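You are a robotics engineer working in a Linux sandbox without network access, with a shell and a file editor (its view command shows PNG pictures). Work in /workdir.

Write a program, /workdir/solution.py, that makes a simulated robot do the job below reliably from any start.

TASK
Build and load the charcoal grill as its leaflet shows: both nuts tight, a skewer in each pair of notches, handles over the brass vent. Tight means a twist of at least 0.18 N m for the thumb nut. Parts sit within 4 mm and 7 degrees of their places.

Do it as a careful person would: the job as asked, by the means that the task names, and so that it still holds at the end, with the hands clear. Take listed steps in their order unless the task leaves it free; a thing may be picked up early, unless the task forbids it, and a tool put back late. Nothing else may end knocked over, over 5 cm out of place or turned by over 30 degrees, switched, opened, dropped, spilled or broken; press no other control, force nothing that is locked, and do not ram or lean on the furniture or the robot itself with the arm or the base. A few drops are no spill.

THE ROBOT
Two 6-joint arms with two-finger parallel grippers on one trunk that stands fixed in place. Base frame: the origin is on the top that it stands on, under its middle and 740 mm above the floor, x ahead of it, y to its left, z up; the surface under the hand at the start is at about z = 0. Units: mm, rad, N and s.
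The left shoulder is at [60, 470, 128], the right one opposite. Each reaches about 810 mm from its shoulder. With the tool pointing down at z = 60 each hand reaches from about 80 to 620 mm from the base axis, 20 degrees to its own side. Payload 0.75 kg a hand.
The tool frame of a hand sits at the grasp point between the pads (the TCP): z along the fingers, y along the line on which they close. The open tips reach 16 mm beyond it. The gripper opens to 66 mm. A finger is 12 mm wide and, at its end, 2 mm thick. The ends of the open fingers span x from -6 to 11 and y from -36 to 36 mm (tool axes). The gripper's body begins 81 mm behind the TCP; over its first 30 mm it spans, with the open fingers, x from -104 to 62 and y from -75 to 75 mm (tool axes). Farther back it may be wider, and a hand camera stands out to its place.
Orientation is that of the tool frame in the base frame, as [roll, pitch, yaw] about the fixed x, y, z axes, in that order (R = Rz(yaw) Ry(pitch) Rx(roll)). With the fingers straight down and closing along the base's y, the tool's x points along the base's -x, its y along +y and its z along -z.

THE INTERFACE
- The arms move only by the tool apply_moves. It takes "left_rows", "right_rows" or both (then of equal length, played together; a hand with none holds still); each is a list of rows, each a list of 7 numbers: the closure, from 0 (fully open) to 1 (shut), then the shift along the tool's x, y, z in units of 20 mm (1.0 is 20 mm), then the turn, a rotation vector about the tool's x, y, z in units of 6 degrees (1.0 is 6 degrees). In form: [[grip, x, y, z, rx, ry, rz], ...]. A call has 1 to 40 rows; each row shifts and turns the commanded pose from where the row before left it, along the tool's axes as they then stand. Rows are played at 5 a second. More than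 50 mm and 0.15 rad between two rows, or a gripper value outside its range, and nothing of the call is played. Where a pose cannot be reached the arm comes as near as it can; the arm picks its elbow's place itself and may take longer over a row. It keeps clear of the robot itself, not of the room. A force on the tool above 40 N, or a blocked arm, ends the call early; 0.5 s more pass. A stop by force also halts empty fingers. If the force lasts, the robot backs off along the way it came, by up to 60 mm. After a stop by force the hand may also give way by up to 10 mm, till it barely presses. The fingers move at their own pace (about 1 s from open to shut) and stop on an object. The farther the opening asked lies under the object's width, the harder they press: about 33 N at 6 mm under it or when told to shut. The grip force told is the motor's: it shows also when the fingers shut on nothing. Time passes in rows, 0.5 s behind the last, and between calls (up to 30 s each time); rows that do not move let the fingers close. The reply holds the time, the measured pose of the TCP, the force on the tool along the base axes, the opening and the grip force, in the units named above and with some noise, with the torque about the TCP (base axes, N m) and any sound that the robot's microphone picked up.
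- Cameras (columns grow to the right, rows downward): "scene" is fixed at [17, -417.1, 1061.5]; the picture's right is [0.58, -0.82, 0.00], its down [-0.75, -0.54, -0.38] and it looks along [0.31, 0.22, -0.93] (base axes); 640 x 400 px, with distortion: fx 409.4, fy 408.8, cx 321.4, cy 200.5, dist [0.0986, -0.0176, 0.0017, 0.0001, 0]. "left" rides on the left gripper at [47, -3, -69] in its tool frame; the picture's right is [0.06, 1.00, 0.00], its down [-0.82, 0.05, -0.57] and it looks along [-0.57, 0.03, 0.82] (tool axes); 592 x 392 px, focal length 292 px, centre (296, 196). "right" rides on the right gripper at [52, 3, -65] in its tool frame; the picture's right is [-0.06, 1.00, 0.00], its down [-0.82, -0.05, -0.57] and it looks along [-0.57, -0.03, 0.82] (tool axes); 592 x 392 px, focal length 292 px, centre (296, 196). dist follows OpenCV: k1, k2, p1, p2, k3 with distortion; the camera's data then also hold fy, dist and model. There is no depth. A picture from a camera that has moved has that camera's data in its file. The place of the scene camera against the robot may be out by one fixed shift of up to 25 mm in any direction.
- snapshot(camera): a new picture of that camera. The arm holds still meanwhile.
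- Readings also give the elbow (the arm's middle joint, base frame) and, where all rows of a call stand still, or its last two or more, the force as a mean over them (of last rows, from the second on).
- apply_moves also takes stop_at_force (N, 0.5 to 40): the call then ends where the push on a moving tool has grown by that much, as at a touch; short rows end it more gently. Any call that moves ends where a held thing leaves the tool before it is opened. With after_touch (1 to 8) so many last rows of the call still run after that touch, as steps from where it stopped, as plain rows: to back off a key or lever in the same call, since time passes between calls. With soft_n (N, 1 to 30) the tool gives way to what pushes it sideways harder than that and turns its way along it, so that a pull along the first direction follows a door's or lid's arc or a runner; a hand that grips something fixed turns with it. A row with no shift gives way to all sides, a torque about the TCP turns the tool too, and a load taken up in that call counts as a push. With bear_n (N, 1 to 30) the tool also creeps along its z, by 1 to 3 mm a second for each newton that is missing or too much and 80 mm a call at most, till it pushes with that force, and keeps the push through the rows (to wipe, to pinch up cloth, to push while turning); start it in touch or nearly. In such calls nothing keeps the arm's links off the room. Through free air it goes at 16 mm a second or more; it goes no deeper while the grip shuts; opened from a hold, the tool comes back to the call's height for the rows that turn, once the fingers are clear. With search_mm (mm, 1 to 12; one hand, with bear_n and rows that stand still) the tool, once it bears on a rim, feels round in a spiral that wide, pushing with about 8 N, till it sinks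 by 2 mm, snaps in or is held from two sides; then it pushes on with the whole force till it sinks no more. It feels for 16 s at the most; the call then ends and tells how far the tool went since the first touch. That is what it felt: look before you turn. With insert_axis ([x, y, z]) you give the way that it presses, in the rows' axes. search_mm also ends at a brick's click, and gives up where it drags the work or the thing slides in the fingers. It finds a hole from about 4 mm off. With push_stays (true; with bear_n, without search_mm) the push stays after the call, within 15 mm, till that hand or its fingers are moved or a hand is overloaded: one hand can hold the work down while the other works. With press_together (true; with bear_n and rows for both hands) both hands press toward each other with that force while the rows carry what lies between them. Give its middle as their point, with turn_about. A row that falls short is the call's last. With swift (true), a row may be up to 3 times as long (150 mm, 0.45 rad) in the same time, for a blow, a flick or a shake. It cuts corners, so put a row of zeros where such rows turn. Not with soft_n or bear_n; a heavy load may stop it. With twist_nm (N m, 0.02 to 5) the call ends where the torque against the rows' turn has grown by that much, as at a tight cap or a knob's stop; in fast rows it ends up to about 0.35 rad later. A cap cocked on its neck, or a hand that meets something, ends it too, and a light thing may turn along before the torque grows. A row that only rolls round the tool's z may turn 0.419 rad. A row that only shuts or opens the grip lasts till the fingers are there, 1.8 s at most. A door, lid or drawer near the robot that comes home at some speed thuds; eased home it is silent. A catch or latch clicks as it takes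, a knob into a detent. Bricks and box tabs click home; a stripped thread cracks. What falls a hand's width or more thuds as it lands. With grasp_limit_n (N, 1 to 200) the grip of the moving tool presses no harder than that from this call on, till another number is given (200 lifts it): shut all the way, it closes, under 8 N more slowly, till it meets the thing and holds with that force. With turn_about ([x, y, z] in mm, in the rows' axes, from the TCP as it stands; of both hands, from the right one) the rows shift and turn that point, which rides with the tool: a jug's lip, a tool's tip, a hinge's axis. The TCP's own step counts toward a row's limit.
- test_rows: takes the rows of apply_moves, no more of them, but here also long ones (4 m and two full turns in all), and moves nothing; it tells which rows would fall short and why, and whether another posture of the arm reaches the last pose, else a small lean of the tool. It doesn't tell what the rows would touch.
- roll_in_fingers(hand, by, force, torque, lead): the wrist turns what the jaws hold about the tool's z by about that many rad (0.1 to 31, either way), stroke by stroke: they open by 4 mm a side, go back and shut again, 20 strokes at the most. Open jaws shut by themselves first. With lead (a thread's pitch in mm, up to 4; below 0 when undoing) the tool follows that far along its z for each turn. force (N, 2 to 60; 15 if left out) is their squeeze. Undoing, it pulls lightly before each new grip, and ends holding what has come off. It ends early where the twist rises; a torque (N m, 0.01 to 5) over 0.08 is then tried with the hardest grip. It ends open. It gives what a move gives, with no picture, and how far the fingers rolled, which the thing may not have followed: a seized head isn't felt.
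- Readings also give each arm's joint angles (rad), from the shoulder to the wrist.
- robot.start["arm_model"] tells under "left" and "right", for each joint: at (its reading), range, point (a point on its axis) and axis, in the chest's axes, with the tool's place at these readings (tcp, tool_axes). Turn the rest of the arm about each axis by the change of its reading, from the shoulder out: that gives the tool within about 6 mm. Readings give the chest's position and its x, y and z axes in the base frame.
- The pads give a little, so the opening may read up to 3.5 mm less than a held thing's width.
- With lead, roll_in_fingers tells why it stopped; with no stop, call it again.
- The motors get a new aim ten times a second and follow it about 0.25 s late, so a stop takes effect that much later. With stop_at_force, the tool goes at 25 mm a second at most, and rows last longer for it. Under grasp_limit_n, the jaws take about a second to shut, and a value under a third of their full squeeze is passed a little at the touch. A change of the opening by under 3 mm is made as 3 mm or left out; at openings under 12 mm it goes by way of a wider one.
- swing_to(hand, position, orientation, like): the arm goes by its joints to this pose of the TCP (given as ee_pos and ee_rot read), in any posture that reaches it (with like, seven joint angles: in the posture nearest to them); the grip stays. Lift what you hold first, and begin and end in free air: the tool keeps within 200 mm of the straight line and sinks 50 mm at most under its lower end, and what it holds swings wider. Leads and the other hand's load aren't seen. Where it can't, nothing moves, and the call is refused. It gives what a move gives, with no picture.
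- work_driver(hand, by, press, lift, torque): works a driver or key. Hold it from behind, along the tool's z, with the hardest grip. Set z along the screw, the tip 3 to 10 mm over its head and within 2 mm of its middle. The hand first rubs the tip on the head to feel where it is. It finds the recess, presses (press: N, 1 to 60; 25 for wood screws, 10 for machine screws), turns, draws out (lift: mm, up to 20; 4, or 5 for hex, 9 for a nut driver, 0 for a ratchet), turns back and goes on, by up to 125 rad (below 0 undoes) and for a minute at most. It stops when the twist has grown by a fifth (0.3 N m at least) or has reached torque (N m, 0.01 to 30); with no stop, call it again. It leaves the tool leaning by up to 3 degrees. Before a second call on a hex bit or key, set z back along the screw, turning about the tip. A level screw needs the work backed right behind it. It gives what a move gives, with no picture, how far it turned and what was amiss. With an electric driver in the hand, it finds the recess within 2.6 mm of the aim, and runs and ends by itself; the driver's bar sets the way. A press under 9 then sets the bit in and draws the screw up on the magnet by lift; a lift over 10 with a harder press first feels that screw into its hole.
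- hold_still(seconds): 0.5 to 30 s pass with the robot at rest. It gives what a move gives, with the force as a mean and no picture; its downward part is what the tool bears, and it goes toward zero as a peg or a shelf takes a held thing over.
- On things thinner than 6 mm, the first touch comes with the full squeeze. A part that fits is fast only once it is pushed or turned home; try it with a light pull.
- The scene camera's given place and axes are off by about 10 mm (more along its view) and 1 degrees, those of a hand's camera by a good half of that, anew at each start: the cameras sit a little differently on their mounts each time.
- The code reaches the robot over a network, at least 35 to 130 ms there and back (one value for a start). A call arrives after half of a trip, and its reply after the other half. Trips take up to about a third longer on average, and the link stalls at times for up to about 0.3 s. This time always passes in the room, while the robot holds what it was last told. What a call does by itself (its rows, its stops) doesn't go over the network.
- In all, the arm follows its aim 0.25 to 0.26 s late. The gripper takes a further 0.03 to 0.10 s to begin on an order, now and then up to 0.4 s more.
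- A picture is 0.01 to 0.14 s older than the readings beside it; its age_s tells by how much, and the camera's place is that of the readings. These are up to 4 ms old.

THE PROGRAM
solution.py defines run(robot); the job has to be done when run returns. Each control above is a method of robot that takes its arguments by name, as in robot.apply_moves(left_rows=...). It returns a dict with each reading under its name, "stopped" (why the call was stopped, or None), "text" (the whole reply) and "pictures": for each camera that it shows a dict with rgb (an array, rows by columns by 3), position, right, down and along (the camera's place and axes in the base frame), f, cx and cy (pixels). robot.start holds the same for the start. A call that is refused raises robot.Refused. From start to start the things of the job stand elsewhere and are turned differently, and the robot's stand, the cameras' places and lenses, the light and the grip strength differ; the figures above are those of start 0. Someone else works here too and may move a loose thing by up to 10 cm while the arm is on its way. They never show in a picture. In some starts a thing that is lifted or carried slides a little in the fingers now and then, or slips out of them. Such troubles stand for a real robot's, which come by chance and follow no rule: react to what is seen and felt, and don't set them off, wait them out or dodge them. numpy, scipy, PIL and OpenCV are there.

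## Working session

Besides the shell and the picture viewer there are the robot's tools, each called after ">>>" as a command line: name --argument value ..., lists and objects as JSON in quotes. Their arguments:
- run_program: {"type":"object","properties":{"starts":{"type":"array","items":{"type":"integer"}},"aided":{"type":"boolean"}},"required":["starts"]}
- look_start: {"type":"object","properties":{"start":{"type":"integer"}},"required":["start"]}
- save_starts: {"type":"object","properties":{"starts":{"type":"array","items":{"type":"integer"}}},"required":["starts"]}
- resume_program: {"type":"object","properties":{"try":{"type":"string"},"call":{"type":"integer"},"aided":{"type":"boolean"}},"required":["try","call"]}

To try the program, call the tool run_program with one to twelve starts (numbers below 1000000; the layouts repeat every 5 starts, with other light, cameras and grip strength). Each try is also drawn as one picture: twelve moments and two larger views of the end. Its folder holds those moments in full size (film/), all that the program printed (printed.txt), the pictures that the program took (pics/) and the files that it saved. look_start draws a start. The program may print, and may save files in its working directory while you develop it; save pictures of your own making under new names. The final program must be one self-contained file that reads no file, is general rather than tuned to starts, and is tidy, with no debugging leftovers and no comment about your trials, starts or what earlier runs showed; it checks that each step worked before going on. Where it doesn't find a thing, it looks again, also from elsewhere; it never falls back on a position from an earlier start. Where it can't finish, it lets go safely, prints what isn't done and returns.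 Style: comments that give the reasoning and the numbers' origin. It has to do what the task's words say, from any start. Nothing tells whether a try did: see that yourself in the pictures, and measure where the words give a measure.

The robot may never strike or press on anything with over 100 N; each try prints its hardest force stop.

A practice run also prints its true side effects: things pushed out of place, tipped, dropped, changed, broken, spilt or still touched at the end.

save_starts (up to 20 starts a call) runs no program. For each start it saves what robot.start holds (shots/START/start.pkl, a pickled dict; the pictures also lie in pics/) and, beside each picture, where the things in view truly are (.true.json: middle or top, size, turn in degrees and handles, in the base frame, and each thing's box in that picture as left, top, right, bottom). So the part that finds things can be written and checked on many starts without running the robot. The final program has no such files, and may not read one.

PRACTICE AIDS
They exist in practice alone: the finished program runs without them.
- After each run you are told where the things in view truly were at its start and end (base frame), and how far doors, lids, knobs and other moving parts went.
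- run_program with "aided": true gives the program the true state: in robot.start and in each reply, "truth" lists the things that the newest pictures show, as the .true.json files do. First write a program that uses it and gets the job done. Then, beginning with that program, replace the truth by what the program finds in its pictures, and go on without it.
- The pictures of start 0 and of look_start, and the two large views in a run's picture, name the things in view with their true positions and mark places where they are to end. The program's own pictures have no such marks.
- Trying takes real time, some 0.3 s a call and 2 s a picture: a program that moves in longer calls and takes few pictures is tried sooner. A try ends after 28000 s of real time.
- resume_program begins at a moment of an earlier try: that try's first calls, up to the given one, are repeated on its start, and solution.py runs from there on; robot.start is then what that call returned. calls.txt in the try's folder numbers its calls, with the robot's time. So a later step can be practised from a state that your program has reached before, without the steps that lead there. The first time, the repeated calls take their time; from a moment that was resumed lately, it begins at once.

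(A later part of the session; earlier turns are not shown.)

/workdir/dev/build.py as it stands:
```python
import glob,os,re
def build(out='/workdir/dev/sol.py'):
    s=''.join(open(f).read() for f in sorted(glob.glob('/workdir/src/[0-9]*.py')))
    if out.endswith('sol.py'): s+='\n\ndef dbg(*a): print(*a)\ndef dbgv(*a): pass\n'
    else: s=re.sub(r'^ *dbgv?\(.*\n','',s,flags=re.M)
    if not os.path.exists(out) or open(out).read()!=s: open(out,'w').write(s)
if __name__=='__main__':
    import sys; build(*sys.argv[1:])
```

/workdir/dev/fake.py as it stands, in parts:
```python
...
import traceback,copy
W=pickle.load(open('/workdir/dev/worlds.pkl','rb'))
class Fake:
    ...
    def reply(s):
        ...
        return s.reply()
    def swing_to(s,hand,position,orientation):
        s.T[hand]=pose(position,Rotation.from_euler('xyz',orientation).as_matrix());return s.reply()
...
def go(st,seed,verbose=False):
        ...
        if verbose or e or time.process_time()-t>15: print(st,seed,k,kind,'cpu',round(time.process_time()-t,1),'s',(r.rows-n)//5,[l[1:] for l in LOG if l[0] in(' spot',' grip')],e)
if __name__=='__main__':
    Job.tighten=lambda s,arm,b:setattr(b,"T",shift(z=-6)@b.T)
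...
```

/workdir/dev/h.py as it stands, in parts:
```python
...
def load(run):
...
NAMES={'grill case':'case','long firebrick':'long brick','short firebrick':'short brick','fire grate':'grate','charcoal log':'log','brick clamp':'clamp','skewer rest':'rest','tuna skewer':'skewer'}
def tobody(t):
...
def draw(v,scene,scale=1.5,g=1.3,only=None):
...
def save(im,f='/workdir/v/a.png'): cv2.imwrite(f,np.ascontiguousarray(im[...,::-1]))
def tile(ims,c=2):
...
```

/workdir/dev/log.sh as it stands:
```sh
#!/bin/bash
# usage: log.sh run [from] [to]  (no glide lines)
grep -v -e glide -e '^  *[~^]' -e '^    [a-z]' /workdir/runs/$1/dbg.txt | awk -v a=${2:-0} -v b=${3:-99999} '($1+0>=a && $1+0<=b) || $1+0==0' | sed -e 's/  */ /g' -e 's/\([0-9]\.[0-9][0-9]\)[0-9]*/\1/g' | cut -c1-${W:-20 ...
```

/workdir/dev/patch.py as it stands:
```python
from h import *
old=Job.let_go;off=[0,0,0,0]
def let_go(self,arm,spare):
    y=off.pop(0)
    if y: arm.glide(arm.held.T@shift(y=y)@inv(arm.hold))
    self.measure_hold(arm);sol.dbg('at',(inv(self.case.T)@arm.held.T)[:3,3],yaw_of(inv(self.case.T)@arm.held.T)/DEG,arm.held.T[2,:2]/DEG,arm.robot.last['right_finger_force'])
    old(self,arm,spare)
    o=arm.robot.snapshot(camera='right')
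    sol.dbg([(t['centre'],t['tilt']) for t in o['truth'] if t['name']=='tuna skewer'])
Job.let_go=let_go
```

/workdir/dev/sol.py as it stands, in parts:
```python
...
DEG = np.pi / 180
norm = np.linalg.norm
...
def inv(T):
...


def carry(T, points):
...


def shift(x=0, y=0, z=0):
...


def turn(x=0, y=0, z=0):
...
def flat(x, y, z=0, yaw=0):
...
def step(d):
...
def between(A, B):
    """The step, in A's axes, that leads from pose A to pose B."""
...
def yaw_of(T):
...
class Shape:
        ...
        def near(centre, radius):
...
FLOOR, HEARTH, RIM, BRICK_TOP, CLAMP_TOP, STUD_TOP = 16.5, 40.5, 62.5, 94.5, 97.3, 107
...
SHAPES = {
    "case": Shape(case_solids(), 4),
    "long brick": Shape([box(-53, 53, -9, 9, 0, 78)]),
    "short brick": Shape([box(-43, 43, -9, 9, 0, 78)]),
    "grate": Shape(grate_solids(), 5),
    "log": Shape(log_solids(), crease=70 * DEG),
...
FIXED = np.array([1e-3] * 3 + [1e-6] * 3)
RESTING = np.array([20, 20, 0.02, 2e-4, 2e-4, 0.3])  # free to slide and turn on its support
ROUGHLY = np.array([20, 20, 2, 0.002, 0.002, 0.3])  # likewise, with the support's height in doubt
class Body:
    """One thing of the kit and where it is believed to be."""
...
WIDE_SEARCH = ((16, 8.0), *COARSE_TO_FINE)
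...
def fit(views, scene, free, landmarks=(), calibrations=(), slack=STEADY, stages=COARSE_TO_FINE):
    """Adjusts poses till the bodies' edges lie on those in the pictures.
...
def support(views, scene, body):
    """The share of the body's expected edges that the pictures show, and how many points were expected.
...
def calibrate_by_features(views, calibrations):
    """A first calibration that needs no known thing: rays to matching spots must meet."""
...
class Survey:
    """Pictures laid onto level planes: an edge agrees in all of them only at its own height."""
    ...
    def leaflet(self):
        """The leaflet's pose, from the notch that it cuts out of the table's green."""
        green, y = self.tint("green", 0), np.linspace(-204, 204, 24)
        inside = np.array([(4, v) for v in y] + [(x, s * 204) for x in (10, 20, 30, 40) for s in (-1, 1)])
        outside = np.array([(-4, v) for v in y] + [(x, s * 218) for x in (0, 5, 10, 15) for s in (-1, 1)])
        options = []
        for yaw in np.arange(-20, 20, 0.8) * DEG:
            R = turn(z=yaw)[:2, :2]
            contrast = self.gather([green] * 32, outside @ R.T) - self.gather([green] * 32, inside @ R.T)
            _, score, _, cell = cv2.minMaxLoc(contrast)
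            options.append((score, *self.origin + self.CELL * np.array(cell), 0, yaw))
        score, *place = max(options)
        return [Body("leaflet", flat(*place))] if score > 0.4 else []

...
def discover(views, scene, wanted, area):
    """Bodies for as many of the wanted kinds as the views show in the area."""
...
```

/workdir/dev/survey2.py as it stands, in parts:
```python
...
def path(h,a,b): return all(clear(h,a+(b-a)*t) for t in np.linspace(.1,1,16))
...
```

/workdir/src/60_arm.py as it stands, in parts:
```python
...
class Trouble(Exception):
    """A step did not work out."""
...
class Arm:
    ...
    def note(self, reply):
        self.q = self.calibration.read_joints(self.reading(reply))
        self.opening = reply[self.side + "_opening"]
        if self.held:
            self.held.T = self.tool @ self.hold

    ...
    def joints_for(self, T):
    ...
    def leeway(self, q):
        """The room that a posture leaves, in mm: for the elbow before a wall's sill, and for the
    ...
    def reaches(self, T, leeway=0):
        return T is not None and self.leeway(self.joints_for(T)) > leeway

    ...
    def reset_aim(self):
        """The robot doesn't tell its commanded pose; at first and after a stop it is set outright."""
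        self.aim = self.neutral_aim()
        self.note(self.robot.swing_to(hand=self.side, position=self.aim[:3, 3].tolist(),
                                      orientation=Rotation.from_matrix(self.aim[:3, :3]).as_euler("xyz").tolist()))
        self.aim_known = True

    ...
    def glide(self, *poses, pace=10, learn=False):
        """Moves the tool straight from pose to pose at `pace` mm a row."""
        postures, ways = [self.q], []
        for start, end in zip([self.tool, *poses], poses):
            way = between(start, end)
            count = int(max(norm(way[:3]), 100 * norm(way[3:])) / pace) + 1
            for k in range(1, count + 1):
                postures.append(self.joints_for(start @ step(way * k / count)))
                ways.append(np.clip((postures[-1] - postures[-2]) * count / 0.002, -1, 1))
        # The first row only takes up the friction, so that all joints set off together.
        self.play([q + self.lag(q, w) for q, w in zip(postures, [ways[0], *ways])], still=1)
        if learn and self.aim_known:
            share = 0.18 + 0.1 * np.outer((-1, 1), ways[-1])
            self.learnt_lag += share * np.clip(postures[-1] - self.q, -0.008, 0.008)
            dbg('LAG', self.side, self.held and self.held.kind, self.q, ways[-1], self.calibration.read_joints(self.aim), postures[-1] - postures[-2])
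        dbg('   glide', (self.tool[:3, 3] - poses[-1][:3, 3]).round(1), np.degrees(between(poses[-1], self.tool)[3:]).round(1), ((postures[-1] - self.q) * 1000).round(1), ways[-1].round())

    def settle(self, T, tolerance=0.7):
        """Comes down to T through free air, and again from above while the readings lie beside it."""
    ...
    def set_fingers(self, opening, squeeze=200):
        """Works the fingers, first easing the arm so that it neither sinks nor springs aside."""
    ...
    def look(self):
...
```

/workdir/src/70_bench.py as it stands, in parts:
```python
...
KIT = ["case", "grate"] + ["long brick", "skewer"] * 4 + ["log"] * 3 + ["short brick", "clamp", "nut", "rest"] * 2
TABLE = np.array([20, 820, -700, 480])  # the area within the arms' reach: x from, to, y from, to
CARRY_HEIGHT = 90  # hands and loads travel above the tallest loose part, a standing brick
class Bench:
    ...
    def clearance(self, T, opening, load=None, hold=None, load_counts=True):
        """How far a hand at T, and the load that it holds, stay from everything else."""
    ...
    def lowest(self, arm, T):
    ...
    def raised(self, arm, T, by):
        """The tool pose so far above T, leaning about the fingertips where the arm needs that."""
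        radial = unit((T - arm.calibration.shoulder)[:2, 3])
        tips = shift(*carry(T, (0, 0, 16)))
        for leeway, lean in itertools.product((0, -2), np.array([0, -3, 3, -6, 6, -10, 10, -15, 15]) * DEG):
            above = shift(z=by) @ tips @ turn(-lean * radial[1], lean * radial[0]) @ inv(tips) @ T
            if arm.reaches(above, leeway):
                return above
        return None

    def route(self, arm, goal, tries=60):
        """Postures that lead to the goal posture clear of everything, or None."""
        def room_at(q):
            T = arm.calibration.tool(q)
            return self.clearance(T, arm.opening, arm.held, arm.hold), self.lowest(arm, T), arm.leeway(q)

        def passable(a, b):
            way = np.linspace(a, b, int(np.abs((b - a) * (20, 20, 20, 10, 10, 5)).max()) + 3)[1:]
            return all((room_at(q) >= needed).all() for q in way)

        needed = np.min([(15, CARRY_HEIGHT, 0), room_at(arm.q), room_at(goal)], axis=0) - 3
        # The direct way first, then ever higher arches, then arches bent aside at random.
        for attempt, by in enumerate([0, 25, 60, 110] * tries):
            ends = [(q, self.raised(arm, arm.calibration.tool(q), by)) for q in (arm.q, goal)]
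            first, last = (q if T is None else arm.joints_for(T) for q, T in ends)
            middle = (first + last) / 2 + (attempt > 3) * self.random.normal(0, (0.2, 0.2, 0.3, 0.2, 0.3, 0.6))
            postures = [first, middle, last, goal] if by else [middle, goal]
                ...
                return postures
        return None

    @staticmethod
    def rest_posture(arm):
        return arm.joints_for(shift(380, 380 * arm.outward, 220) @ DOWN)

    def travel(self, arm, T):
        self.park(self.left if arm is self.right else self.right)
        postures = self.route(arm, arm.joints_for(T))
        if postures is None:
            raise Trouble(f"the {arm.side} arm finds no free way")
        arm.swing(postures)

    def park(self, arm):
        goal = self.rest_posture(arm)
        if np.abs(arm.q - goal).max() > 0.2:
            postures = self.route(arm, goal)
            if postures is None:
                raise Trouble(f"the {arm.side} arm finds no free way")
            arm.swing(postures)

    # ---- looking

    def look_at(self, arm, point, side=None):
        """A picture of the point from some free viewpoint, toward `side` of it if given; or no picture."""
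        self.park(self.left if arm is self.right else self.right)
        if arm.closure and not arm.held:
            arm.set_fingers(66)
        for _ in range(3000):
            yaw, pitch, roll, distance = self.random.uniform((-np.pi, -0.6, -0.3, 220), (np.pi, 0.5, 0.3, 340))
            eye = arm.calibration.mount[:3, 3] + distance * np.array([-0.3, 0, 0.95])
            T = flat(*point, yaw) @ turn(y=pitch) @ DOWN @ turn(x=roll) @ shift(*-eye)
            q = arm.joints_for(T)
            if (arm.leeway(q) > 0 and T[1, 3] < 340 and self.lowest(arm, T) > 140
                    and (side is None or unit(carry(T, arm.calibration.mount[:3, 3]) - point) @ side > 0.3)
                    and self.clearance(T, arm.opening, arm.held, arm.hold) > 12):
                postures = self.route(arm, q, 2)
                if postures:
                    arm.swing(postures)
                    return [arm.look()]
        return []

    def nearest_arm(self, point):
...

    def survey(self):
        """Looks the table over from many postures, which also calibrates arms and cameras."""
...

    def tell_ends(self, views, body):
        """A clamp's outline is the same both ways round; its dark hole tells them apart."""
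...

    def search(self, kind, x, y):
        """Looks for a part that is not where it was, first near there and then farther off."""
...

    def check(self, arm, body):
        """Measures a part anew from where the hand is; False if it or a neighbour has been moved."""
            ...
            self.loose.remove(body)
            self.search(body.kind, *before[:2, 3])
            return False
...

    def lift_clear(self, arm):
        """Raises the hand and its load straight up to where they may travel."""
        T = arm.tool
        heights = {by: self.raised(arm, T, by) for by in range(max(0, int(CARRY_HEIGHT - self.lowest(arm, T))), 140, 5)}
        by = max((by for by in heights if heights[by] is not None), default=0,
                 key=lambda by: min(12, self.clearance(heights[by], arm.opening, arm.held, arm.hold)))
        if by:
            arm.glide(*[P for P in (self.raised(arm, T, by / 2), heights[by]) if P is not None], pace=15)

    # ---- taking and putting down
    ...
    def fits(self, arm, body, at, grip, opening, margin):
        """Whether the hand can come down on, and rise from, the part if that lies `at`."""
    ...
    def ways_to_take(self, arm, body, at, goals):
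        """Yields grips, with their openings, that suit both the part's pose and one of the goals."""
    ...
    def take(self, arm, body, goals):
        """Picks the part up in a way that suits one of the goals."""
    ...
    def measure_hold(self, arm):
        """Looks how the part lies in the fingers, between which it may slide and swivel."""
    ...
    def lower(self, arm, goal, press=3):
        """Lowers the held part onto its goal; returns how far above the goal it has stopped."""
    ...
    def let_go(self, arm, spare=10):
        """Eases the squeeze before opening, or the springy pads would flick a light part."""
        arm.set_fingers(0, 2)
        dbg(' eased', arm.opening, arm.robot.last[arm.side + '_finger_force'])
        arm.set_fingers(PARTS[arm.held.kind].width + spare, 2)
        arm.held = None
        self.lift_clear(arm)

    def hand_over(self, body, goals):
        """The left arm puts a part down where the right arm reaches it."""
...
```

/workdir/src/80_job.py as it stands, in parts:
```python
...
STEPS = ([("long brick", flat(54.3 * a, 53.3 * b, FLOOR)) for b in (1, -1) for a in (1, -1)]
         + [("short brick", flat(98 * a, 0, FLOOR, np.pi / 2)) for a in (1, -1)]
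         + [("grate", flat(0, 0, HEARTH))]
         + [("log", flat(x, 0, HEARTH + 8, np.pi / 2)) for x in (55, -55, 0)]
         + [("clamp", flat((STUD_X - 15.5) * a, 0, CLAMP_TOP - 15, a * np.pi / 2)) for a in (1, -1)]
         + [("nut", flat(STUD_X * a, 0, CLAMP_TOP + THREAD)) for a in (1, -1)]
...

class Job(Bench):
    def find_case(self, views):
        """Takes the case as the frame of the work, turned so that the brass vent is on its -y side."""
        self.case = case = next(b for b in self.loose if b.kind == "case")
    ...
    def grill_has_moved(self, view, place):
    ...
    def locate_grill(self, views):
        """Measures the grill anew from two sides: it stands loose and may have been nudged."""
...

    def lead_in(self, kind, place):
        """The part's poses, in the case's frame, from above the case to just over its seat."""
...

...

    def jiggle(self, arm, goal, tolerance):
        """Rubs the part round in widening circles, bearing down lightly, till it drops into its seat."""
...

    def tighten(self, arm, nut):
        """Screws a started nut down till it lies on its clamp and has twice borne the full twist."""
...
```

```bash
cd /workdir && cp -r src src_bak1 && python - <<'EOF'
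import re
def sub(f,a,b,n=1):
    s=open(f).read(); assert s.count(a)>=1,(f,a); open(f,'w').write(s.replace(a,b,n))
f='src/70_bench.py'
sub(f,'''        for leeway, lean in itertools.product((0, -2), np.array([0, -3, 3, -6, 6, -10, 10, -15, 15]) * DEG):
            above = shift(z=by) @ tips @ turn(-lean * radial[1], lean * radial[0]) @ inv(tips) @ T
            if arm.reaches(above, leeway):
                return above
        return None
''','''        options = []
        for lean in np.array([0, -3, 3, -6, 6, -10, 10, -15, 15]) * DEG:
            options.append(shift(z=by) @ tips @ turn(-lean * radial[1], lean * radial[0]) @ inv(tips) @ T)
            if arm.reaches(options[-1]):
                return options[-1]
        return max(options, key=lambda P: arm.leeway(arm.joints_for(P)))
''')
sub(f,'first, last = (q if T is None else arm.joints_for(T) for q, T in ends)','first, last = (arm.joints_for(T) if arm.reaches(T, -2) else q for q, T in ends)')
sub(f,'''        T = arm.tool
        heights = {by: self.raised(arm, T, by) for by in range(max(0, int(CARRY_HEIGHT - self.lowest(arm, T))), 140, 5)}
        by = max((by for by in heights if heights[by] is not None), default=0,
                 key=lambda by: min(12, self.clearance(heights[by], arm.opening, arm.held, arm.hold)))
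        if by:
            arm.glide(*[P for P in (self.raised(arm, T, by / 2), heights[by]) if P is not None], pace=15)
''','''        T = arm.tool
        above = {by: self.raised(arm, T, by) for by in range(max(0, int(CARRY_HEIGHT - self.lowest(arm, T))), 140, 5)}
        by = max((by for by in above if arm.reaches(above[by], -2)), default=0,
                 key=lambda by: min(12, self.clearance(above[by], arm.opening, arm.held, arm.hold)))
        if by:
            arm.glide(self.raised(arm, T, by / 2), above[by], pace=15)
''')
sub(f,'''        """Eases the squeeze before opening, or the springy pads would flick a light part."""
        arm.set_fingers(0, 2)
        dbg(' eased', arm.opening, arm.robot.last[arm.side + '_finger_force'])
        arm.set_fingers(PARTS[arm.held.kind].width + spare, 2)
''','''        part = PARTS[arm.held.kind]
        arm.set_fingers(part.width + spare, part.squeeze)
''')
f='src/60_arm.py'
sub(f,'return T is not None and self.leeway','return self.leeway')
sub(f,'''        postures, ways = [self.q], []
        for start''','''        if not all(self.reaches(T, -8) for T in poses):
            raise Trouble(f"the {self.side} arm can't reach there")
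        if not self.aim_known:
            self.reset_aim()
        postures, ways = [self.q], []
        for start''')
EOF
grep -n "aim_known" src/*.py; W=250 dev/log.sh 027_start21 | head -60
```

```text
src/60_arm.py:24:        self.aim, self.aim_known = reading, False  # the commanded pose, in the readings' terms
src/60_arm.py:77:                self.aim, self.aim_known = self.reading(reply), False
src/60_arm.py:113:        self.aim_known = True
src/60_arm.py:117:        if not self.aim_known:
src/60_arm.py:125:        if not self.aim_known:
src/60_arm.py:136:        if learn and self.aim_known:
src/60_arm.py:160:        self.aim, self.aim_known = self.neutral_aim(), False
573 == STEP 12 nut t 0 real 0 cpu 0
573 grip right 34 [-15. 0.]
576 check nut [ 0. 0.7 0. 0. -0. -0.1] [('nut', 0.75, 45), ('nut', 0.89, 87)]
581 gripped nut 24.6
583 hold nut [-0.1 0.1 1.2 -0.5 0.3 0. ] 0.96 50 24.6
585 hold nut [ 0.5 0.3 -0.2 -0.2 0.1 0. ] 0.88 50 24.6
585 sight [ 0.4 -0.1 0. -0. -0. 0.7] 0.70 123
587 hold nut [-0.2 -0.2 -0.2 -0.3 -0.2 0. ] 0.87 50 24.6
592 lowered 0.16 [0. 0. 0.2 0. 0. 0. ]
596 nut [125.2 -0.4 104.2] 6.25 0 (0.90, 84)
606 stroke 2.68 23.8 [-0. -0.6 15.5] None
610 stroke 2.68 24.9 [ 0.2 -0.4 15.8] None
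614 stroke 2.68 23.9 [-0.3 -0.7 15.8] None
617 nut [125.1 -0.6 102.5] 4.53 0 (0.78, 85)
627 stroke 2.68 24.8 [-0.3 -0.7 16.7] None
631 stroke 2.69 23.9 [-0.1 -0.5 16.5] None
635 stroke 2.68 24.9 [-1.5 -1.9 16.4] None
638 nut [125.5 -1.4 100. ] 1.99 0 (0.79, 86)
648 !! apply_moves ['stopped in row 19 (right hand): the torque grew by the amount asked; the commanded pose is now the measured one']
648 stroke 1.97 24.1 [ 0.1 -0.1 16.3] stopped in row 19 (right hand): the torque grew by the amount asked; the commanded pose is now the measured one
651 !! roll_in_fingers ['fingers rolled: 0.0', 'strokes: 2', 'stopped: the twist at the wrist rose to the torque asked for']
654 nut [125.2 -1.2 99.3] 1.33 1 (0.91, 86)
664 !! roll_in_fingers ['fingers rolled: 0.19', 'strokes: 2', 'stopped: the twist at the wrist rose to the torque asked for']
667 nut [125.3 -1. 99. ] 0.97 2 (0.91, 85)
673 grill [-0.2 -0.2 -0. 0. 0. -0.2] (0.84, 1428)
673 placed nut [-0.1 0.5 -0.2 -0.3 -0.8 0.1] (0.91, 165)
673 == STEP 13 nut t 1404.9 real 314 cpu 3
673 grip right 46 [-15. 0.]
676 check nut [ 0.2 0.9 0. -0. 0. -0.1] [('nut', 0.87, 86), ('skewer', 0.0, 0)]
680 gripped nut 24.3
682 hold nut [ 0. -0.1 0.9 -0.2 0.3 0. ] 0.87 51 24.2
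684 hold nut [-0.1 0. -0.2 -0.3 -0.1 -0. ] 0.83 51 24.2
684 sight [-0.7 -0.9 0. -0. 0. -0.5] 0.67 128
686 hold nut [ 0.1 -0.2 0.1 -0.2 0. 0. ] 0.85 50 24.2
691 lowered -0.40 [ 0.2 0.4 -0.4 0. -0. -0. ]
695 nut [-124.5 -0.4 104.9] 6.91 0 (0.82, 84)
702 stroke 2.68 24.0 [-0.4 -2.4 12.6] None
706 stroke 2.68 24.9 [-0.5 -2. 12.7] None
710 stroke 2.69 23.9 [-0.6 -1. 12.7] None
713 nut [-124.3 -1.2 101.8] 3.81 0 (0.78, 85)
723 stroke 2.68 24.9 [ 0.1 -2.3 15.1] None
727 stroke 2.69 24.0 [-1.1 -2.1 14. ] None
731 stroke 2.68 24.9 [-1.1 -0.9 14.2] None
734 nut [-124. -2.2 99. ] 1.02 0 (0.78, 86)
744 !! apply_moves ['stopped in row 19 (right hand): the torque grew by the amount asked; the commanded pose is now the measured one']
744 stroke 2.07 24.1 [-0.5 0.6 17.4] stopped in row 19 (right hand): the torque grew by the amount asked; the commanded pose is now the measured one
747 !! roll_in_fingers ['fingers rolled: 0.0', 'strokes: 2', 'stopped: the twist at the wrist rose to the torque asked for']
750 nut [-124.5 -2.2 98.5] 0.48 1 (0.78, 86)
760 !! roll_in_fingers ['fingers rolled: 0.19', 'strokes: 2', 'stopped: the twist at the wrist rose to the torque asked for']
763 nut [-124.4 -2.3 98.6] 0.63 2 (0.92, 85)
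769 grill [ 0.6 -1.1 -0. 0. -0. 0.4] (0.72, 1158)
769 placed nut [ 0.9 1.7 0.1 -0.6 0.7 -0.4] (0.91, 140)
769 == STEP 14 rest t 1615.1 real 642 cpu 6
769 grip right 22 [-0. 0.]
772 check rest [ 0.2 -0.2 -0. -0. 0. -0. ] [('rest', 0.67, 175), ('rest', 0.96, 217)]
778 gripped rest 13.2
780 hold rest [ 2.2 -0.1 -1.7 0.4 -1.1 0.4] 0.79 196 13.2
782 hold rest [-1.4 -0.1 1.5 0.4 1. -0.1] 0.86 197 13.2
782 sight [-0.4 0.7 -0. 0. 0. 0.4] 0.78 119
784 hold rest [ 0. 0.1 0.3 0.1 -0. 0. ] 0.88 197 13.2
```

```bash
cd /workdir && python - <<'EOF'
import pickle
s=pickle.load(open('shots/0/start.pkl','rb'));print(s.keys()); print(s['right_joint angles'])
EOF
cat > dev/ed.py <<'EOF'
def sub(f,a,b,n=1):
    f='/workdir/'+f;s=open(f).read(); assert s.count(a)>=1,(f,a); open(f,'w').write(s.replace(a,b,n))
def cut(f,a,b,new):
    """replace from the start of a up to (not including) b; b None = end"""
    f='/workdir/'+f;s=open(f).read();i=s.index(a);j=len(s) if b is None else s.index(b,i);open(f,'w').write(s[:i]+new+s[j:])
EOF
W=250 dev/log.sh 021_start21 | grep -v -e hold -e sight| head -90
```

```text
dict_keys(['stopped', 'text', 'time_s', 'left_ee_pos', 'left_ee_rot', 'left_ft_force', 'left_wrist_torque', 'left_opening', 'left_finger_force', 'left_joint angles', 'left_elbow', 'right_ee_pos', 'right_ee_rot', 'right_ft_force', 'right_wrist_torque', 'right_opening', 'right_finger_force', 'right_joint angles', 'right_elbow', 'chest position', 'chest axes', 'pictures', 'arm_model'])
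[0.695, 0.059, 0.0, 1.494, 0.002, 1.604, 0.689]
410 == STEP 8 log t 0 real 0 cpu 0
418 log [(0.74, 0.26), (0.2, 0.19), (0.24, 0.16)]
418 refound log 420 -100 [496.7 1.8 0.2]
418 spot [180. 0.] 0
418 grip left 40 [-25. 0.]
422 check log [-0.9 -1.5 0. 0. -0. -0.1] [('rest', 0.48, 212), ('rest', 0.58, 179), ('log', 0.57, 42)]
428 gripped log 28.6
434 down 0.94
436 grip right 50 [7. 0.]
440 check log [ 1.7 0. -0. 0. -0. 0. ] [('log', 0.84, 91)]
443 gripped log 28.5
457 lowered 3.15 [ 2. 1.5 3.2 0. -0. -0. ]
460 placed log [ 2.6 0.3 -1.4 0.8 -0.9 0.1] (0.86, 76)
460 == STEP 9 log t 978.2 real 83 cpu 3
468 log [(0.71, 0.3), (0.2, 0.23), (0.23, 0.19)]
468 refound log 420 -100 [ 514.1 -249.9 0.8]
468 grip right 50 [-0. 0.]
471 check log [-0. 0.3 0. 0. 0. 0. ] [('nut', 0.72, 87), ('nut', 0.86, 58), ('log', 0.91, 91)]
474 gripped log 28.5
487 lowered 3.60 [ 1.7 1.5 3.6 0. -0. 0. ]
490 placed log [ 0.6 0.6 7.9 -0.3 -6.8 0.7] (0.65, 91)
490 == STEP 10 clamp t 1032.2 real 134 cpu 4
490 spot [160. 0.] 0
490 grip left 66 [-0. 0.]
494 check clamp [-1.1 -0.5 0. -0. 0. -0. ] [('clamp', 0.92, 114)]
500 gripped clamp 52.5
506 down 1.29
508 grip right 66 [-0. 0.]
512 check clamp [-0.5 0.1 0. -0. 0. -0. ] [('clamp', 0.94, 118)]
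516 gripped clamp 52.8
528 lowered 0.55 [0.4 0.5 0.6 0. 0. 0. ]
531 placed clamp [ 0.8 0.2 1.2 -0.2 -0.2 0. ] (0.92, 118)
531 == STEP 11 clamp t 1109.5 real 197 cpu 6
531 spot [180. 0.] 30
531 grip left 66 [-25. 0.]
535 check clamp [ 1.2 0.4 0. -0. -0. -0. ] [('clamp', 0.86, 89)]
540 gripped clamp 54.1
546 down 1.70
548 grip right 66 [-35. 0.]
552 check clamp [ 1.7 -2.9 0. -0. -0. -0. ] [('clamp', 0.94, 82)]
558 gripped clamp 54.3
570 lowered 0.77 [-0.3 -1.4 0.8 -0. -0. -0. ]
573 placed clamp [-0.9 -1.2 0.8 0.1 -0.4 0.1] (0.96, 111)
573 == STEP 12 nut t 1188.0 real 262 cpu 8
573 grip right 34 [-15. 0.]
576 check nut [0. 0.9 0. 0. 0. 0. ] [('nut', 0.71, 45), ('nut', 0.89, 86)]
580 gripped nut 24.3
588 TROUBLE no nut yet
588 Traceback (most recent call last):
 File "/workdir/dev/devrun.py", line 47, in run
 File "/workdir/dev/sol.py", line 1247, in install
 File "/workdir/dev/sol.py", line 1277, in screw
sol.Trouble: no nut yet
```

```bash
cd /workdir && python - <<'EOF'
import sys; sys.path.insert(0,'dev')
from ed import *
f='src/60_arm.py'
sub(f,'''        if not self.aim_known:
            self.reset_aim()
        postures, ways = [self.q], []''','''        postures, ways = [self.q], []''')
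sub(f,'''        self.opening = reply[self.side + "_opening"]
''','''        self.opening, self.angles = reply[self.side + "_opening"], reply[self.side + "_joint angles"]
''')
sub(f,'position=self.aim[:3, 3].tolist(),','position=self.aim[:3, 3].tolist(), like=list(self.angles),')

f='src/70_bench.py'
cut(f,'    def survey(self):','    def tell_ends','''    def sweep(self, every=1):
        """Pictures of the whole table, each arm covering its side."""
        targets = ([(self.right, x, y) for y in (-480, -400, -280, -160, -60, 30) for x in (230, 340, 470)]
                   + [(self.left, x, y) for y in (270, 170, 70, -60) for x in (200, 350, 480)])
        return [view for arm, x, y in targets[self.random.integers(every)::every]
                for view in self.look_at(arm, (x, y, 20))]

    def survey(self):
        """Looks the table over from many postures, which also calibrates arms and cameras."""
        views, calibrations = self.sweep(), [self.right.calibration, self.left.calibration]
        calibrate_by_features(views, calibrations)
        table = Survey(views, [], TABLE)
        leaflet, walls = table.leaflet(), table.walls()
        for more in (True, True, False):
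            self.loose = discover(views, leaflet + walls + self.own_body, KIT, TABLE)
            if len(self.loose) == len(KIT) or not more:
                break
            views += self.sweep(2)
        for body in self.loose:
            body.T = flat(*body.T[:2, 3], body.T[2, 3] * (body.kind == "skewer"), yaw_of(body.T))
            self.tell_ends(views, body)
        for _ in range(2):
            fit(views, self.loose + leaflet, {b: ROUGHLY if b.kind == "skewer" else RESTING for b in self.loose},
                calibrations=calibrations)
        self.room = leaflet + walls
        self.right.elbow_room = -carry(inv(walls[1].T) @ self.right.calibration.shoulder,
                                       self.right.calibration.errors[6:9])[0]
        dbg('survey', len(views), 'elbow room', self.right.elbow_room, [(b.kind, b.T[:3, 3].round(), round(yaw_of(b.T) / DEG), round(float(support(views, self.scene, b)[0]), 2) if b in self.loose else 0) for b in self.loose + self.room])
        return views

''')
cut(f,'    def search(self','    def check(','''    def search(self, kind, near=None):
        """Looks for a part: round the point where it was last, if any, then all over the table."""
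        views = []
        for radius in (None, None) if near is None else (60, 150, None):
            if radius:
                for angle in self.random.uniform(0, 2) + np.arange(4) * np.pi / 2:
                    point = np.clip(near + radius * turn(z=angle)[:3, 0], (140, -500, 20), (520, 330, 20))
                    views += self.look_at(self.nearest_arm(near), point)
                area = np.repeat(near[:2], 2) + (radius + 100 + SHAPES[kind].radius) * np.array([-1, 1, -1, 1])
            else:
                views, area = views + self.sweep(2), TABLE
            for body in discover(views, self.things + self.room + self.own_body, [kind], area):
                dbg('refound', kind, near, body.T[:3, 3])
                self.tell_ends(views, body)
                self.loose.append(body)
                return body
        raise Trouble(f"a {kind} is nowhere to be seen")

''')
sub(f,'self.search(body.kind, *before[:2, 3])','self.search(body.kind, before[:3, 3])')

f='src/80_job.py'
sub(f,'''

class Job(Bench):''','''
# How a part goes in: the turns in which it looks alike, the height over its seat from which it
# is led with care, how far the aim goes on past the seat, and how far above it the part may stop.
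Fitting = collections.namedtuple("Fitting", "turns entry press slack")
FITTINGS = {
    "long brick": Fitting((0, 180), HEARTH + 4 - FLOOR, 1.5, 4),
    "short brick": Fitting((0, 180), HEARTH + 4 - FLOOR, 1.5, 4),
    "grate": Fitting((0, 180), 54, 1.5, 4),
    "log": Fitting((0, 180), 46, -3, 7),  # the fingers stay above the grate's ribs
    "clamp": Fitting((0,), 12, 1.5, 4),
    "nut": Fitting(range(0, 360, 45), 4, 1.5, 1.5),
    "rest": Fitting((0, 180), 12, 1.5, 4),
    "skewer": Fitting((0,), 9, 0.5, 4),
}


class Job(Bench):''')
cut(f,'    def lead_in(','    def jiggle(','''    @staticmethod
    def lead_in(kind, place):
        """The part's poses, in the case's frame, from above the case to just over its seat."""
        a, b = np.sign(place[:2, 3])
        entry = shift(z=FITTINGS[kind].entry) @ place
        if kind == "long brick":
            # It comes down over the hearth and goes sideways to the wall, past its neighbour.
            inside = shift(-4 * a, -22 * b) @ entry
            return [shift(z=60) @ inside, inside, shift(2.5 * a, -22 * b) @ entry,
                    shift(2.5 * a, -8 * b) @ entry, shift(0.5 * a, b) @ entry]
        if kind == "short brick":
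            # It comes down askew; turning square then pushes the long bricks out to the walls.
            inside = shift(x=-40 * a) @ entry
            askew = inside @ turn(z=40 * DEG)
            return [shift(z=60) @ askew, askew, inside, entry]
        return [shift(z=up) @ entry for up in (25, 8, 2.5)]

    def seats(self, kind, place):
        """The poses in which the part may be let go at its place."""
        fitting = FITTINGS[kind]
        return [shift(z=max(0, -fitting.press)) @ self.case.T @ place @ turn(z=t * DEG) for t in fitting.turns]

    def fetch(self, kind, place):
        """Gets a part of this kind into the right hand."""
        goals = self.seats(kind, place)
        if self.right.held:
            return
        bodies = [b for b in self.loose if b.kind == kind] or [self.search(kind)]
        body = min(bodies, key=lambda b: norm(b.T[:2, 3] - (60, -300)) - 1000 * (b.T[2, 3] > 12))
        if not next(self.ways_to_take(self.right, body, body.T, goals), None):
            self.hand_over(body, goals)
        self.take(self.right, body, goals)

    def put_in(self, place):
        """Leads the part in the right hand into its place and lets go."""
        arm, body = self.right, self.right.held
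        fitting = FITTINGS[body.kind]
        ends = (0, -1) if body.kind == "nut" else (0,)

        def awkwardness(spin):
            goal = shift(z=max(0, -fitting.press)) @ self.case.T @ place @ spin
            return (not all(self.fits(arm, body, goal @ turn(z=a), inv(arm.hold), arm.opening, -2) for a in ends),
                    abs(arm.joints_for(goal @ inv(arm.hold))[5]))

        def tool_for(T):
            return self.case.T @ T @ spin @ inv(arm.hold)

        spin = min((turn(z=t * DEG) for t in fitting.turns), key=awkwardness)
        over, near, *way = self.lead_in(body.kind, place)
        self.travel(arm, self.raised(arm, tool_for(over), 0))
        if self.grill_has_moved(self.measure_hold(arm), place):
            self.locate_grill([])
            self.travel(arm, self.raised(arm, tool_for(over), 0))
        arm.glide(tool_for(near), learn=True)
        self.measure_hold(arm)
        if len(way) == 1:
            arm.settle(tool_for(way.pop()))
        for T in way:
            arm.glide(tool_for(T), pace=6)
        goal = self.case.T @ place @ spin
        above = self.lower(arm, goal, fitting.press)
        dbg(' lowered', above, between(goal, body.T))
        if above > fitting.slack:
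            self.jiggle(arm, goal, fitting.slack)
        if body.kind == "nut":
            arm.glide(*[tool_for(place @ flat(0, 0, -2.5, -a)) for a in np.linspace(0.1, 1, 7)])
        self.let_go(arm, 5 if body.kind == "log" else 10)
        body.T = goal
        return body

    def sits(self, body, place):
        """Looks from three sides whether the part has come to rest at its place."""
        views = self.locate_grill([self.right.look()])
        goal = min((self.case.T @ place @ turn(z=t * DEG) for t in FITTINGS[body.kind].turns),
                   key=lambda T: norm(between(T, body.T)[3:]))
        fit(views, self.scene, {body: np.array([3, 3, 3, .1, .1, .1])}, slack=FIXED, stages=WIDE_SEARCH)
        dbg(' placed', body.kind, between(goal, body.T) * [1, 1, 1, 57, 57, 57], support(views, self.scene, body))
        dbgv(views, self.things, 'placed')
        if body.kind != "nut":
            body.T = goal
        return True

    def install(self, kind, place):
        self.fetch(kind, place)
        body = self.put_in(place)
        if kind == "nut":
            self.tighten(self.right, body)
        if self.sits(body, place):
            self.loose.remove(body)
            self.built.append(body)

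''')
EOF
cat > dev/devrun.py <<'EOF'
"""Development harness: logs, draws and saves the state before each step."""
import sys; sys.path.insert(0,'/workdir/dev')
from h import *
import traceback,copy
import patch
class Tap:
    def __init__(s,robot): s.r=robot;s.start=robot.start;s.Refused=robot.Refused;s.n=0;s.t=0;s.seen=set();s.last=None;s.job=None;s.truth=[];s.told=[]
    def watch(s,o):
        s.truth=[t for t in o.get('truth') or [] if t['name'] in NAMES]
        pickle.dump((s.n,o.get('truth')),open('truth.pkl','ab'))
        if s.job is None or not s.job.built: return
        for t in s.truth:
            c=np.array(t['centre']);k=NAMES[t['name']]
            d=min([norm(carry(b.T,b.shape.centre)-c) for b in s.job.things if b.kind==k],default=999)
            if d>9 and all(norm(c-p)>4 for p in s.told): s.told.append(c);sol.dbg('TRUTH differs',k,c,'yaw',t['yaw'],'tilt',t.get('tilt'),round(d))
    def __getattr__(s,n):
        f=getattr(s.r,n)
        def g(**kw):
            s.n+=1;o=f(**kw);s.t=o.get('time_s',s.t);s.last=o if n!='snapshot' else s.last
            ex=[l for l in o['text'].split('\n') if not l.startswith(('left','right','chest','time')) and n!='snapshot' and not(l in s.seen and 'so far' in l)]
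            s.seen|=set(ex)
            if ex: sol.dbg('!!',n,ex)
            if n=='snapshot' and 'truth' in o: s.watch(o)
            return o
        return g
def setup(robot):
    np.set_printoptions(precision=1,legacy='1.25')
    robot=Tap(robot);f=open('dbg.txt','w');os.makedirs('v',exist_ok=True)
    def dbg(*a):
        if str(a[0])=='LAG': pickle.dump(a[1:],open('lag.pkl','ab'))
        else: print(f'{robot.n}',*a,file=f,flush=True)
    sol.dbg=dbg
    def dbgv(vs,things,tag0):
      for k,v in enumerate(vs if isinstance(vs,list) else [vs]):
        tag=tag0+(str(k) if isinstance(vs,list) else '')
        cv2.imwrite(f'v/{robot.n:04d}_{tag}.jpg',draw(v,things,1.25)[...,::-1],[cv2.IMWRITE_JPEG_QUALITY,80])
        pickle.dump(dict(T=v.T,q=v.q,err=v.calibration.errors,B=[(b.kind,b.T) for b in things],n=robot.n),open(f'v/{robot.n:04d}_{tag}.pkl','wb'))
    sol.dbgv=dbgv
    return robot
def dump(job,robot,k):
    for a in (job.left,job.right): a.robot=None
    pickle.dump((job,k,robot.n),open(f'state{k}.pkl','wb'))
    for a in (job.left,job.right): a.robot=robot
def restore(robot):
    run,k=open('/workdir/dev/resume.txt').read().split()
    job,k,robot.n=pickle.load(open(f'/workdir/runs/{run}/state{k}.pkl','rb'))
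    for a in (job.left,job.right): a.robot=robot
    for b in job.things: b.shape=SHAPES[b.kind]
    return job,int(str(k).split('_')[0])
def true_place(robot,job,kind,place):
    g=job.case.T@place;c=carry(g,SHAPES[kind].centre)
    for t in robot.truth:
        if NAMES[t['name']]==kind and norm(t['centre']-c)<20: sol.dbg(' true',kind,(t['centre']-c)@g[:3,:3],'yaw',round((yaw_of(inv(g)@tobody(t).T)/DEG+90)%180-90,1),'tilt',t.get('tilt'))
        if NAMES[t['name']]=='case' and norm(t['centre'][:2]-job.case.T[:2,3])>0: sol.dbg(' truecase',(np.r_[t['centre'][:2]-job.case.T[:2,3],0])@g[:3,:3])
def run(robot):
    robot=setup(robot);t0=time.time()
    try:
        if robot.start.get('time_s',1)>0: job,k0=restore(robot)
        else: job=Job(robot);k0=0;job.find_case(job.survey())
        robot.job=job
        for k,(kind,place) in list(enumerate(STEPS))[k0:]:
            dump(job,robot,k);sol.dbg('== STEP',k,kind,'t',robot.t,'real',round(time.time()-t0),'cpu',round(time.process_time()))
            for attempt in range(3):
                try: job.install(kind,place);break
                except Trouble as e:
                    sol.dbg('TROUBLE',e);dump(job,robot,f'{k}_{robot.n}')
                    if 'moved' not in str(e):
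                        for c in('scene','left','right'): robot.snapshot(camera=c)
                        raise
    except Exception: sol.dbg(traceback.format_exc())
EOF
: > dev/patch.py
sed -i 's/def swing_to(s,hand,position,orientation):/def swing_to(s,hand,position,orientation,like=None):/; s/o\[h+._opening.\]=s.o\[h\];/&o[h+"_joint angles"]=[0]*7;/' dev/fake.py
ls -la runs/034_start21/state16.pkl
(time python dev/fake.py "[20,21,22]" "[0]" > dev/o1.txt 2>&1 &  time python dev/fake.py "[23,24]" "[0]" > dev/o2.txt 2>&1; wait); cat dev/o1.txt dev/o2.txt | cut -c1-250
```

```text
-rw-r--r-- 1 agent agent 764896 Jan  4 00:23 runs/034_start21/state16.pkl
20 0 14 rest cpu 52.1 s 4 [] Trouble('there is no room to hand the rest over')[ 341. -195.    0.]
22 0 11 clamp cpu 23.8 s 4 [] Trouble('there is no room to hand the clamp over')[586. 130.   0.]
22 0 14 rest cpu 46.9 s 4 [] Trouble('there is no room to hand the rest over')[ 436. -166.    0.]
22 0 15 rest cpu 50.8 s 2 [] Trouble('there is no room to hand the rest over')[ 380. -159.    0.]
24 0 9 log cpu 73.0 s 7 [] Trouble('there is no room to hand the log over')[492. -28.   0.]
24 0 14 rest cpu 81.1 s 4 [] Trouble('there is no room to hand the rest over')[399. -94.   0.]
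Traceback (most recent call last):
  File "/workdir/dev/fake.py", line 46, in go
    try: job.install(kind,place);e=''
         ~~~~~~~~~~~^^^^^^^^^^^^
  File "/workdir/dev/sol.py", line 1359, in install
    self.fetch(kind, place)
    ~~~~~~~~~~^^^^^^^^^^^^^
  File "/workdir/dev/sol.py", line 1303, in fetch
    bodies = [b for b in self.loose if b.kind == kind] or [self.search(kind)]
                                                           ~~~~~~~~~~~^^^^^^
  File "/workdir/dev/sol.py", line 1070, in search
    for body in discover(views, self.things + self.room + self.own_body, [kind], area):
                ~~~~~~~~^^^^^^^^^^^^^^^^^^^^^^^^^^^^^^^^^^^^^^^^^^^^^^^^^^^^^^^^^^^^^^
  File "/workdir/dev/sol.py", line 727, in discover
    for score, T in Survey(views, known, area).candidates(kind, shift(z=5 * (kind == "skewer")), count + 4):
                    ~~~~~~^^^^^^^^^^^^^^^^^^^^
  File "/workdir/dev/sol.py", line 582, in __init__
    self.open = [1 - np.max([v.mask] + [v.silhouette(b.shape.solids, b.T, 2) for b in known], axis=0)
                             ^^^^^^
AttributeError: 'V' object has no attribute 'mask'

During handling of the above exception, another exception occurred:

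Traceback (most recent call last):
  File "/workdir/dev/fake.py", line 57, in <module>
    for st in eval(sys.argv[1]): go(st,seed,len(sys.argv)>3)
                                 ~~^^^^^^^^^^^^^^^^^^^^^^^^^
  File "/workdir/dev/fake.py", line 50, in go
    b=job.left.held or job.right.held or next(b for b in job.loose if b.kind==kind);e+=str(b.T[:3,3].round())
                                         ~~~~^^^^^^^^^^^^^^^^^^^^^^^^^^^^^^^^^^^^^^
StopIteration
real	3m16.898s
user	3m15.369s
sys	0m0.225s

real	3m55.819s
user	3m54.470s
sys	0m0.270s
```

```bash
cd /workdir && cat > dev/top.py <<'EOF'
from h import *
def top(bodies,title='',s=0.62):
    im=np.full((int(760*s),int(1100*s),3),255,np.uint8)
    P=lambda p:np.c_[(450-p[:,1])*s,(700-p[:,0])*s].astype(np.int32)
    for b in bodies:
        for so in b.shape.solids[:1] if b.kind=='wall' else b.shape.solids:
            cv2.polylines(im,[cv2.convexHull(P(carry(b.T,so)))],True,{'rest':(0,0,255),'log':(0,0,0),'clamp':(0,140,0),'nut':(200,150,0)}.get(b.kind,(200,60,60)),1)
    for x in range(0,700,100):
        cv2.putText(im,str(x),(0,int((700-x)*s)),0,.35,(0,0,0))
        for y in range(-600,450,100): cv2.circle(im,tuple(int(v) for v in P(np.array([[x,y]]))[0]),1,(120,120,120),-1);cv2.putText(im,str(y),(int((450-y)*s)-10,10),0,.35,(0,0,0))
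    cv2.putText(im,title,(30,40),0,.7,(0,0,0));return im
if __name__=='__main__':
    W=pickle.load(open('/workdir/dev/worlds.pkl','rb'))
    for st in W: print(st,collections.Counter(k for k,_ in W[st]['B']))
    save(tile([top([Body(*b) for b in W[st]['B']+W[st]['room']],str(st)) for st in sorted(W)]))
EOF
python dev/top.py
```

```text
20 Counter({'long brick': 4, 'skewer': 4, 'log': 3, 'short brick': 2, 'nut': 2, 'clamp': 2, 'rest': 2, 'case': 1, 'grate': 1})
21 Counter({'long brick': 4, 'skewer': 4, 'log': 3, 'short brick': 2, 'nut': 2, 'clamp': 2, 'rest': 2, 'case': 1, 'grate': 1})
22 Counter({'long brick': 4, 'skewer': 4, 'log': 3, 'short brick': 2, 'nut': 2, 'clamp': 2, 'rest': 2, 'case': 1, 'grate': 1})
23 Counter({'long brick': 4, 'skewer': 4, 'log': 3, 'short brick': 2, 'nut': 2, 'clamp': 2, 'rest': 2, 'case': 1, 'grate': 1})
24 Counter({'long brick': 4, 'skewer': 3, 'log': 3, 'short brick': 2, 'nut': 2, 'clamp': 2, 'rest': 2, 'case': 1, 'grate': 1})
```

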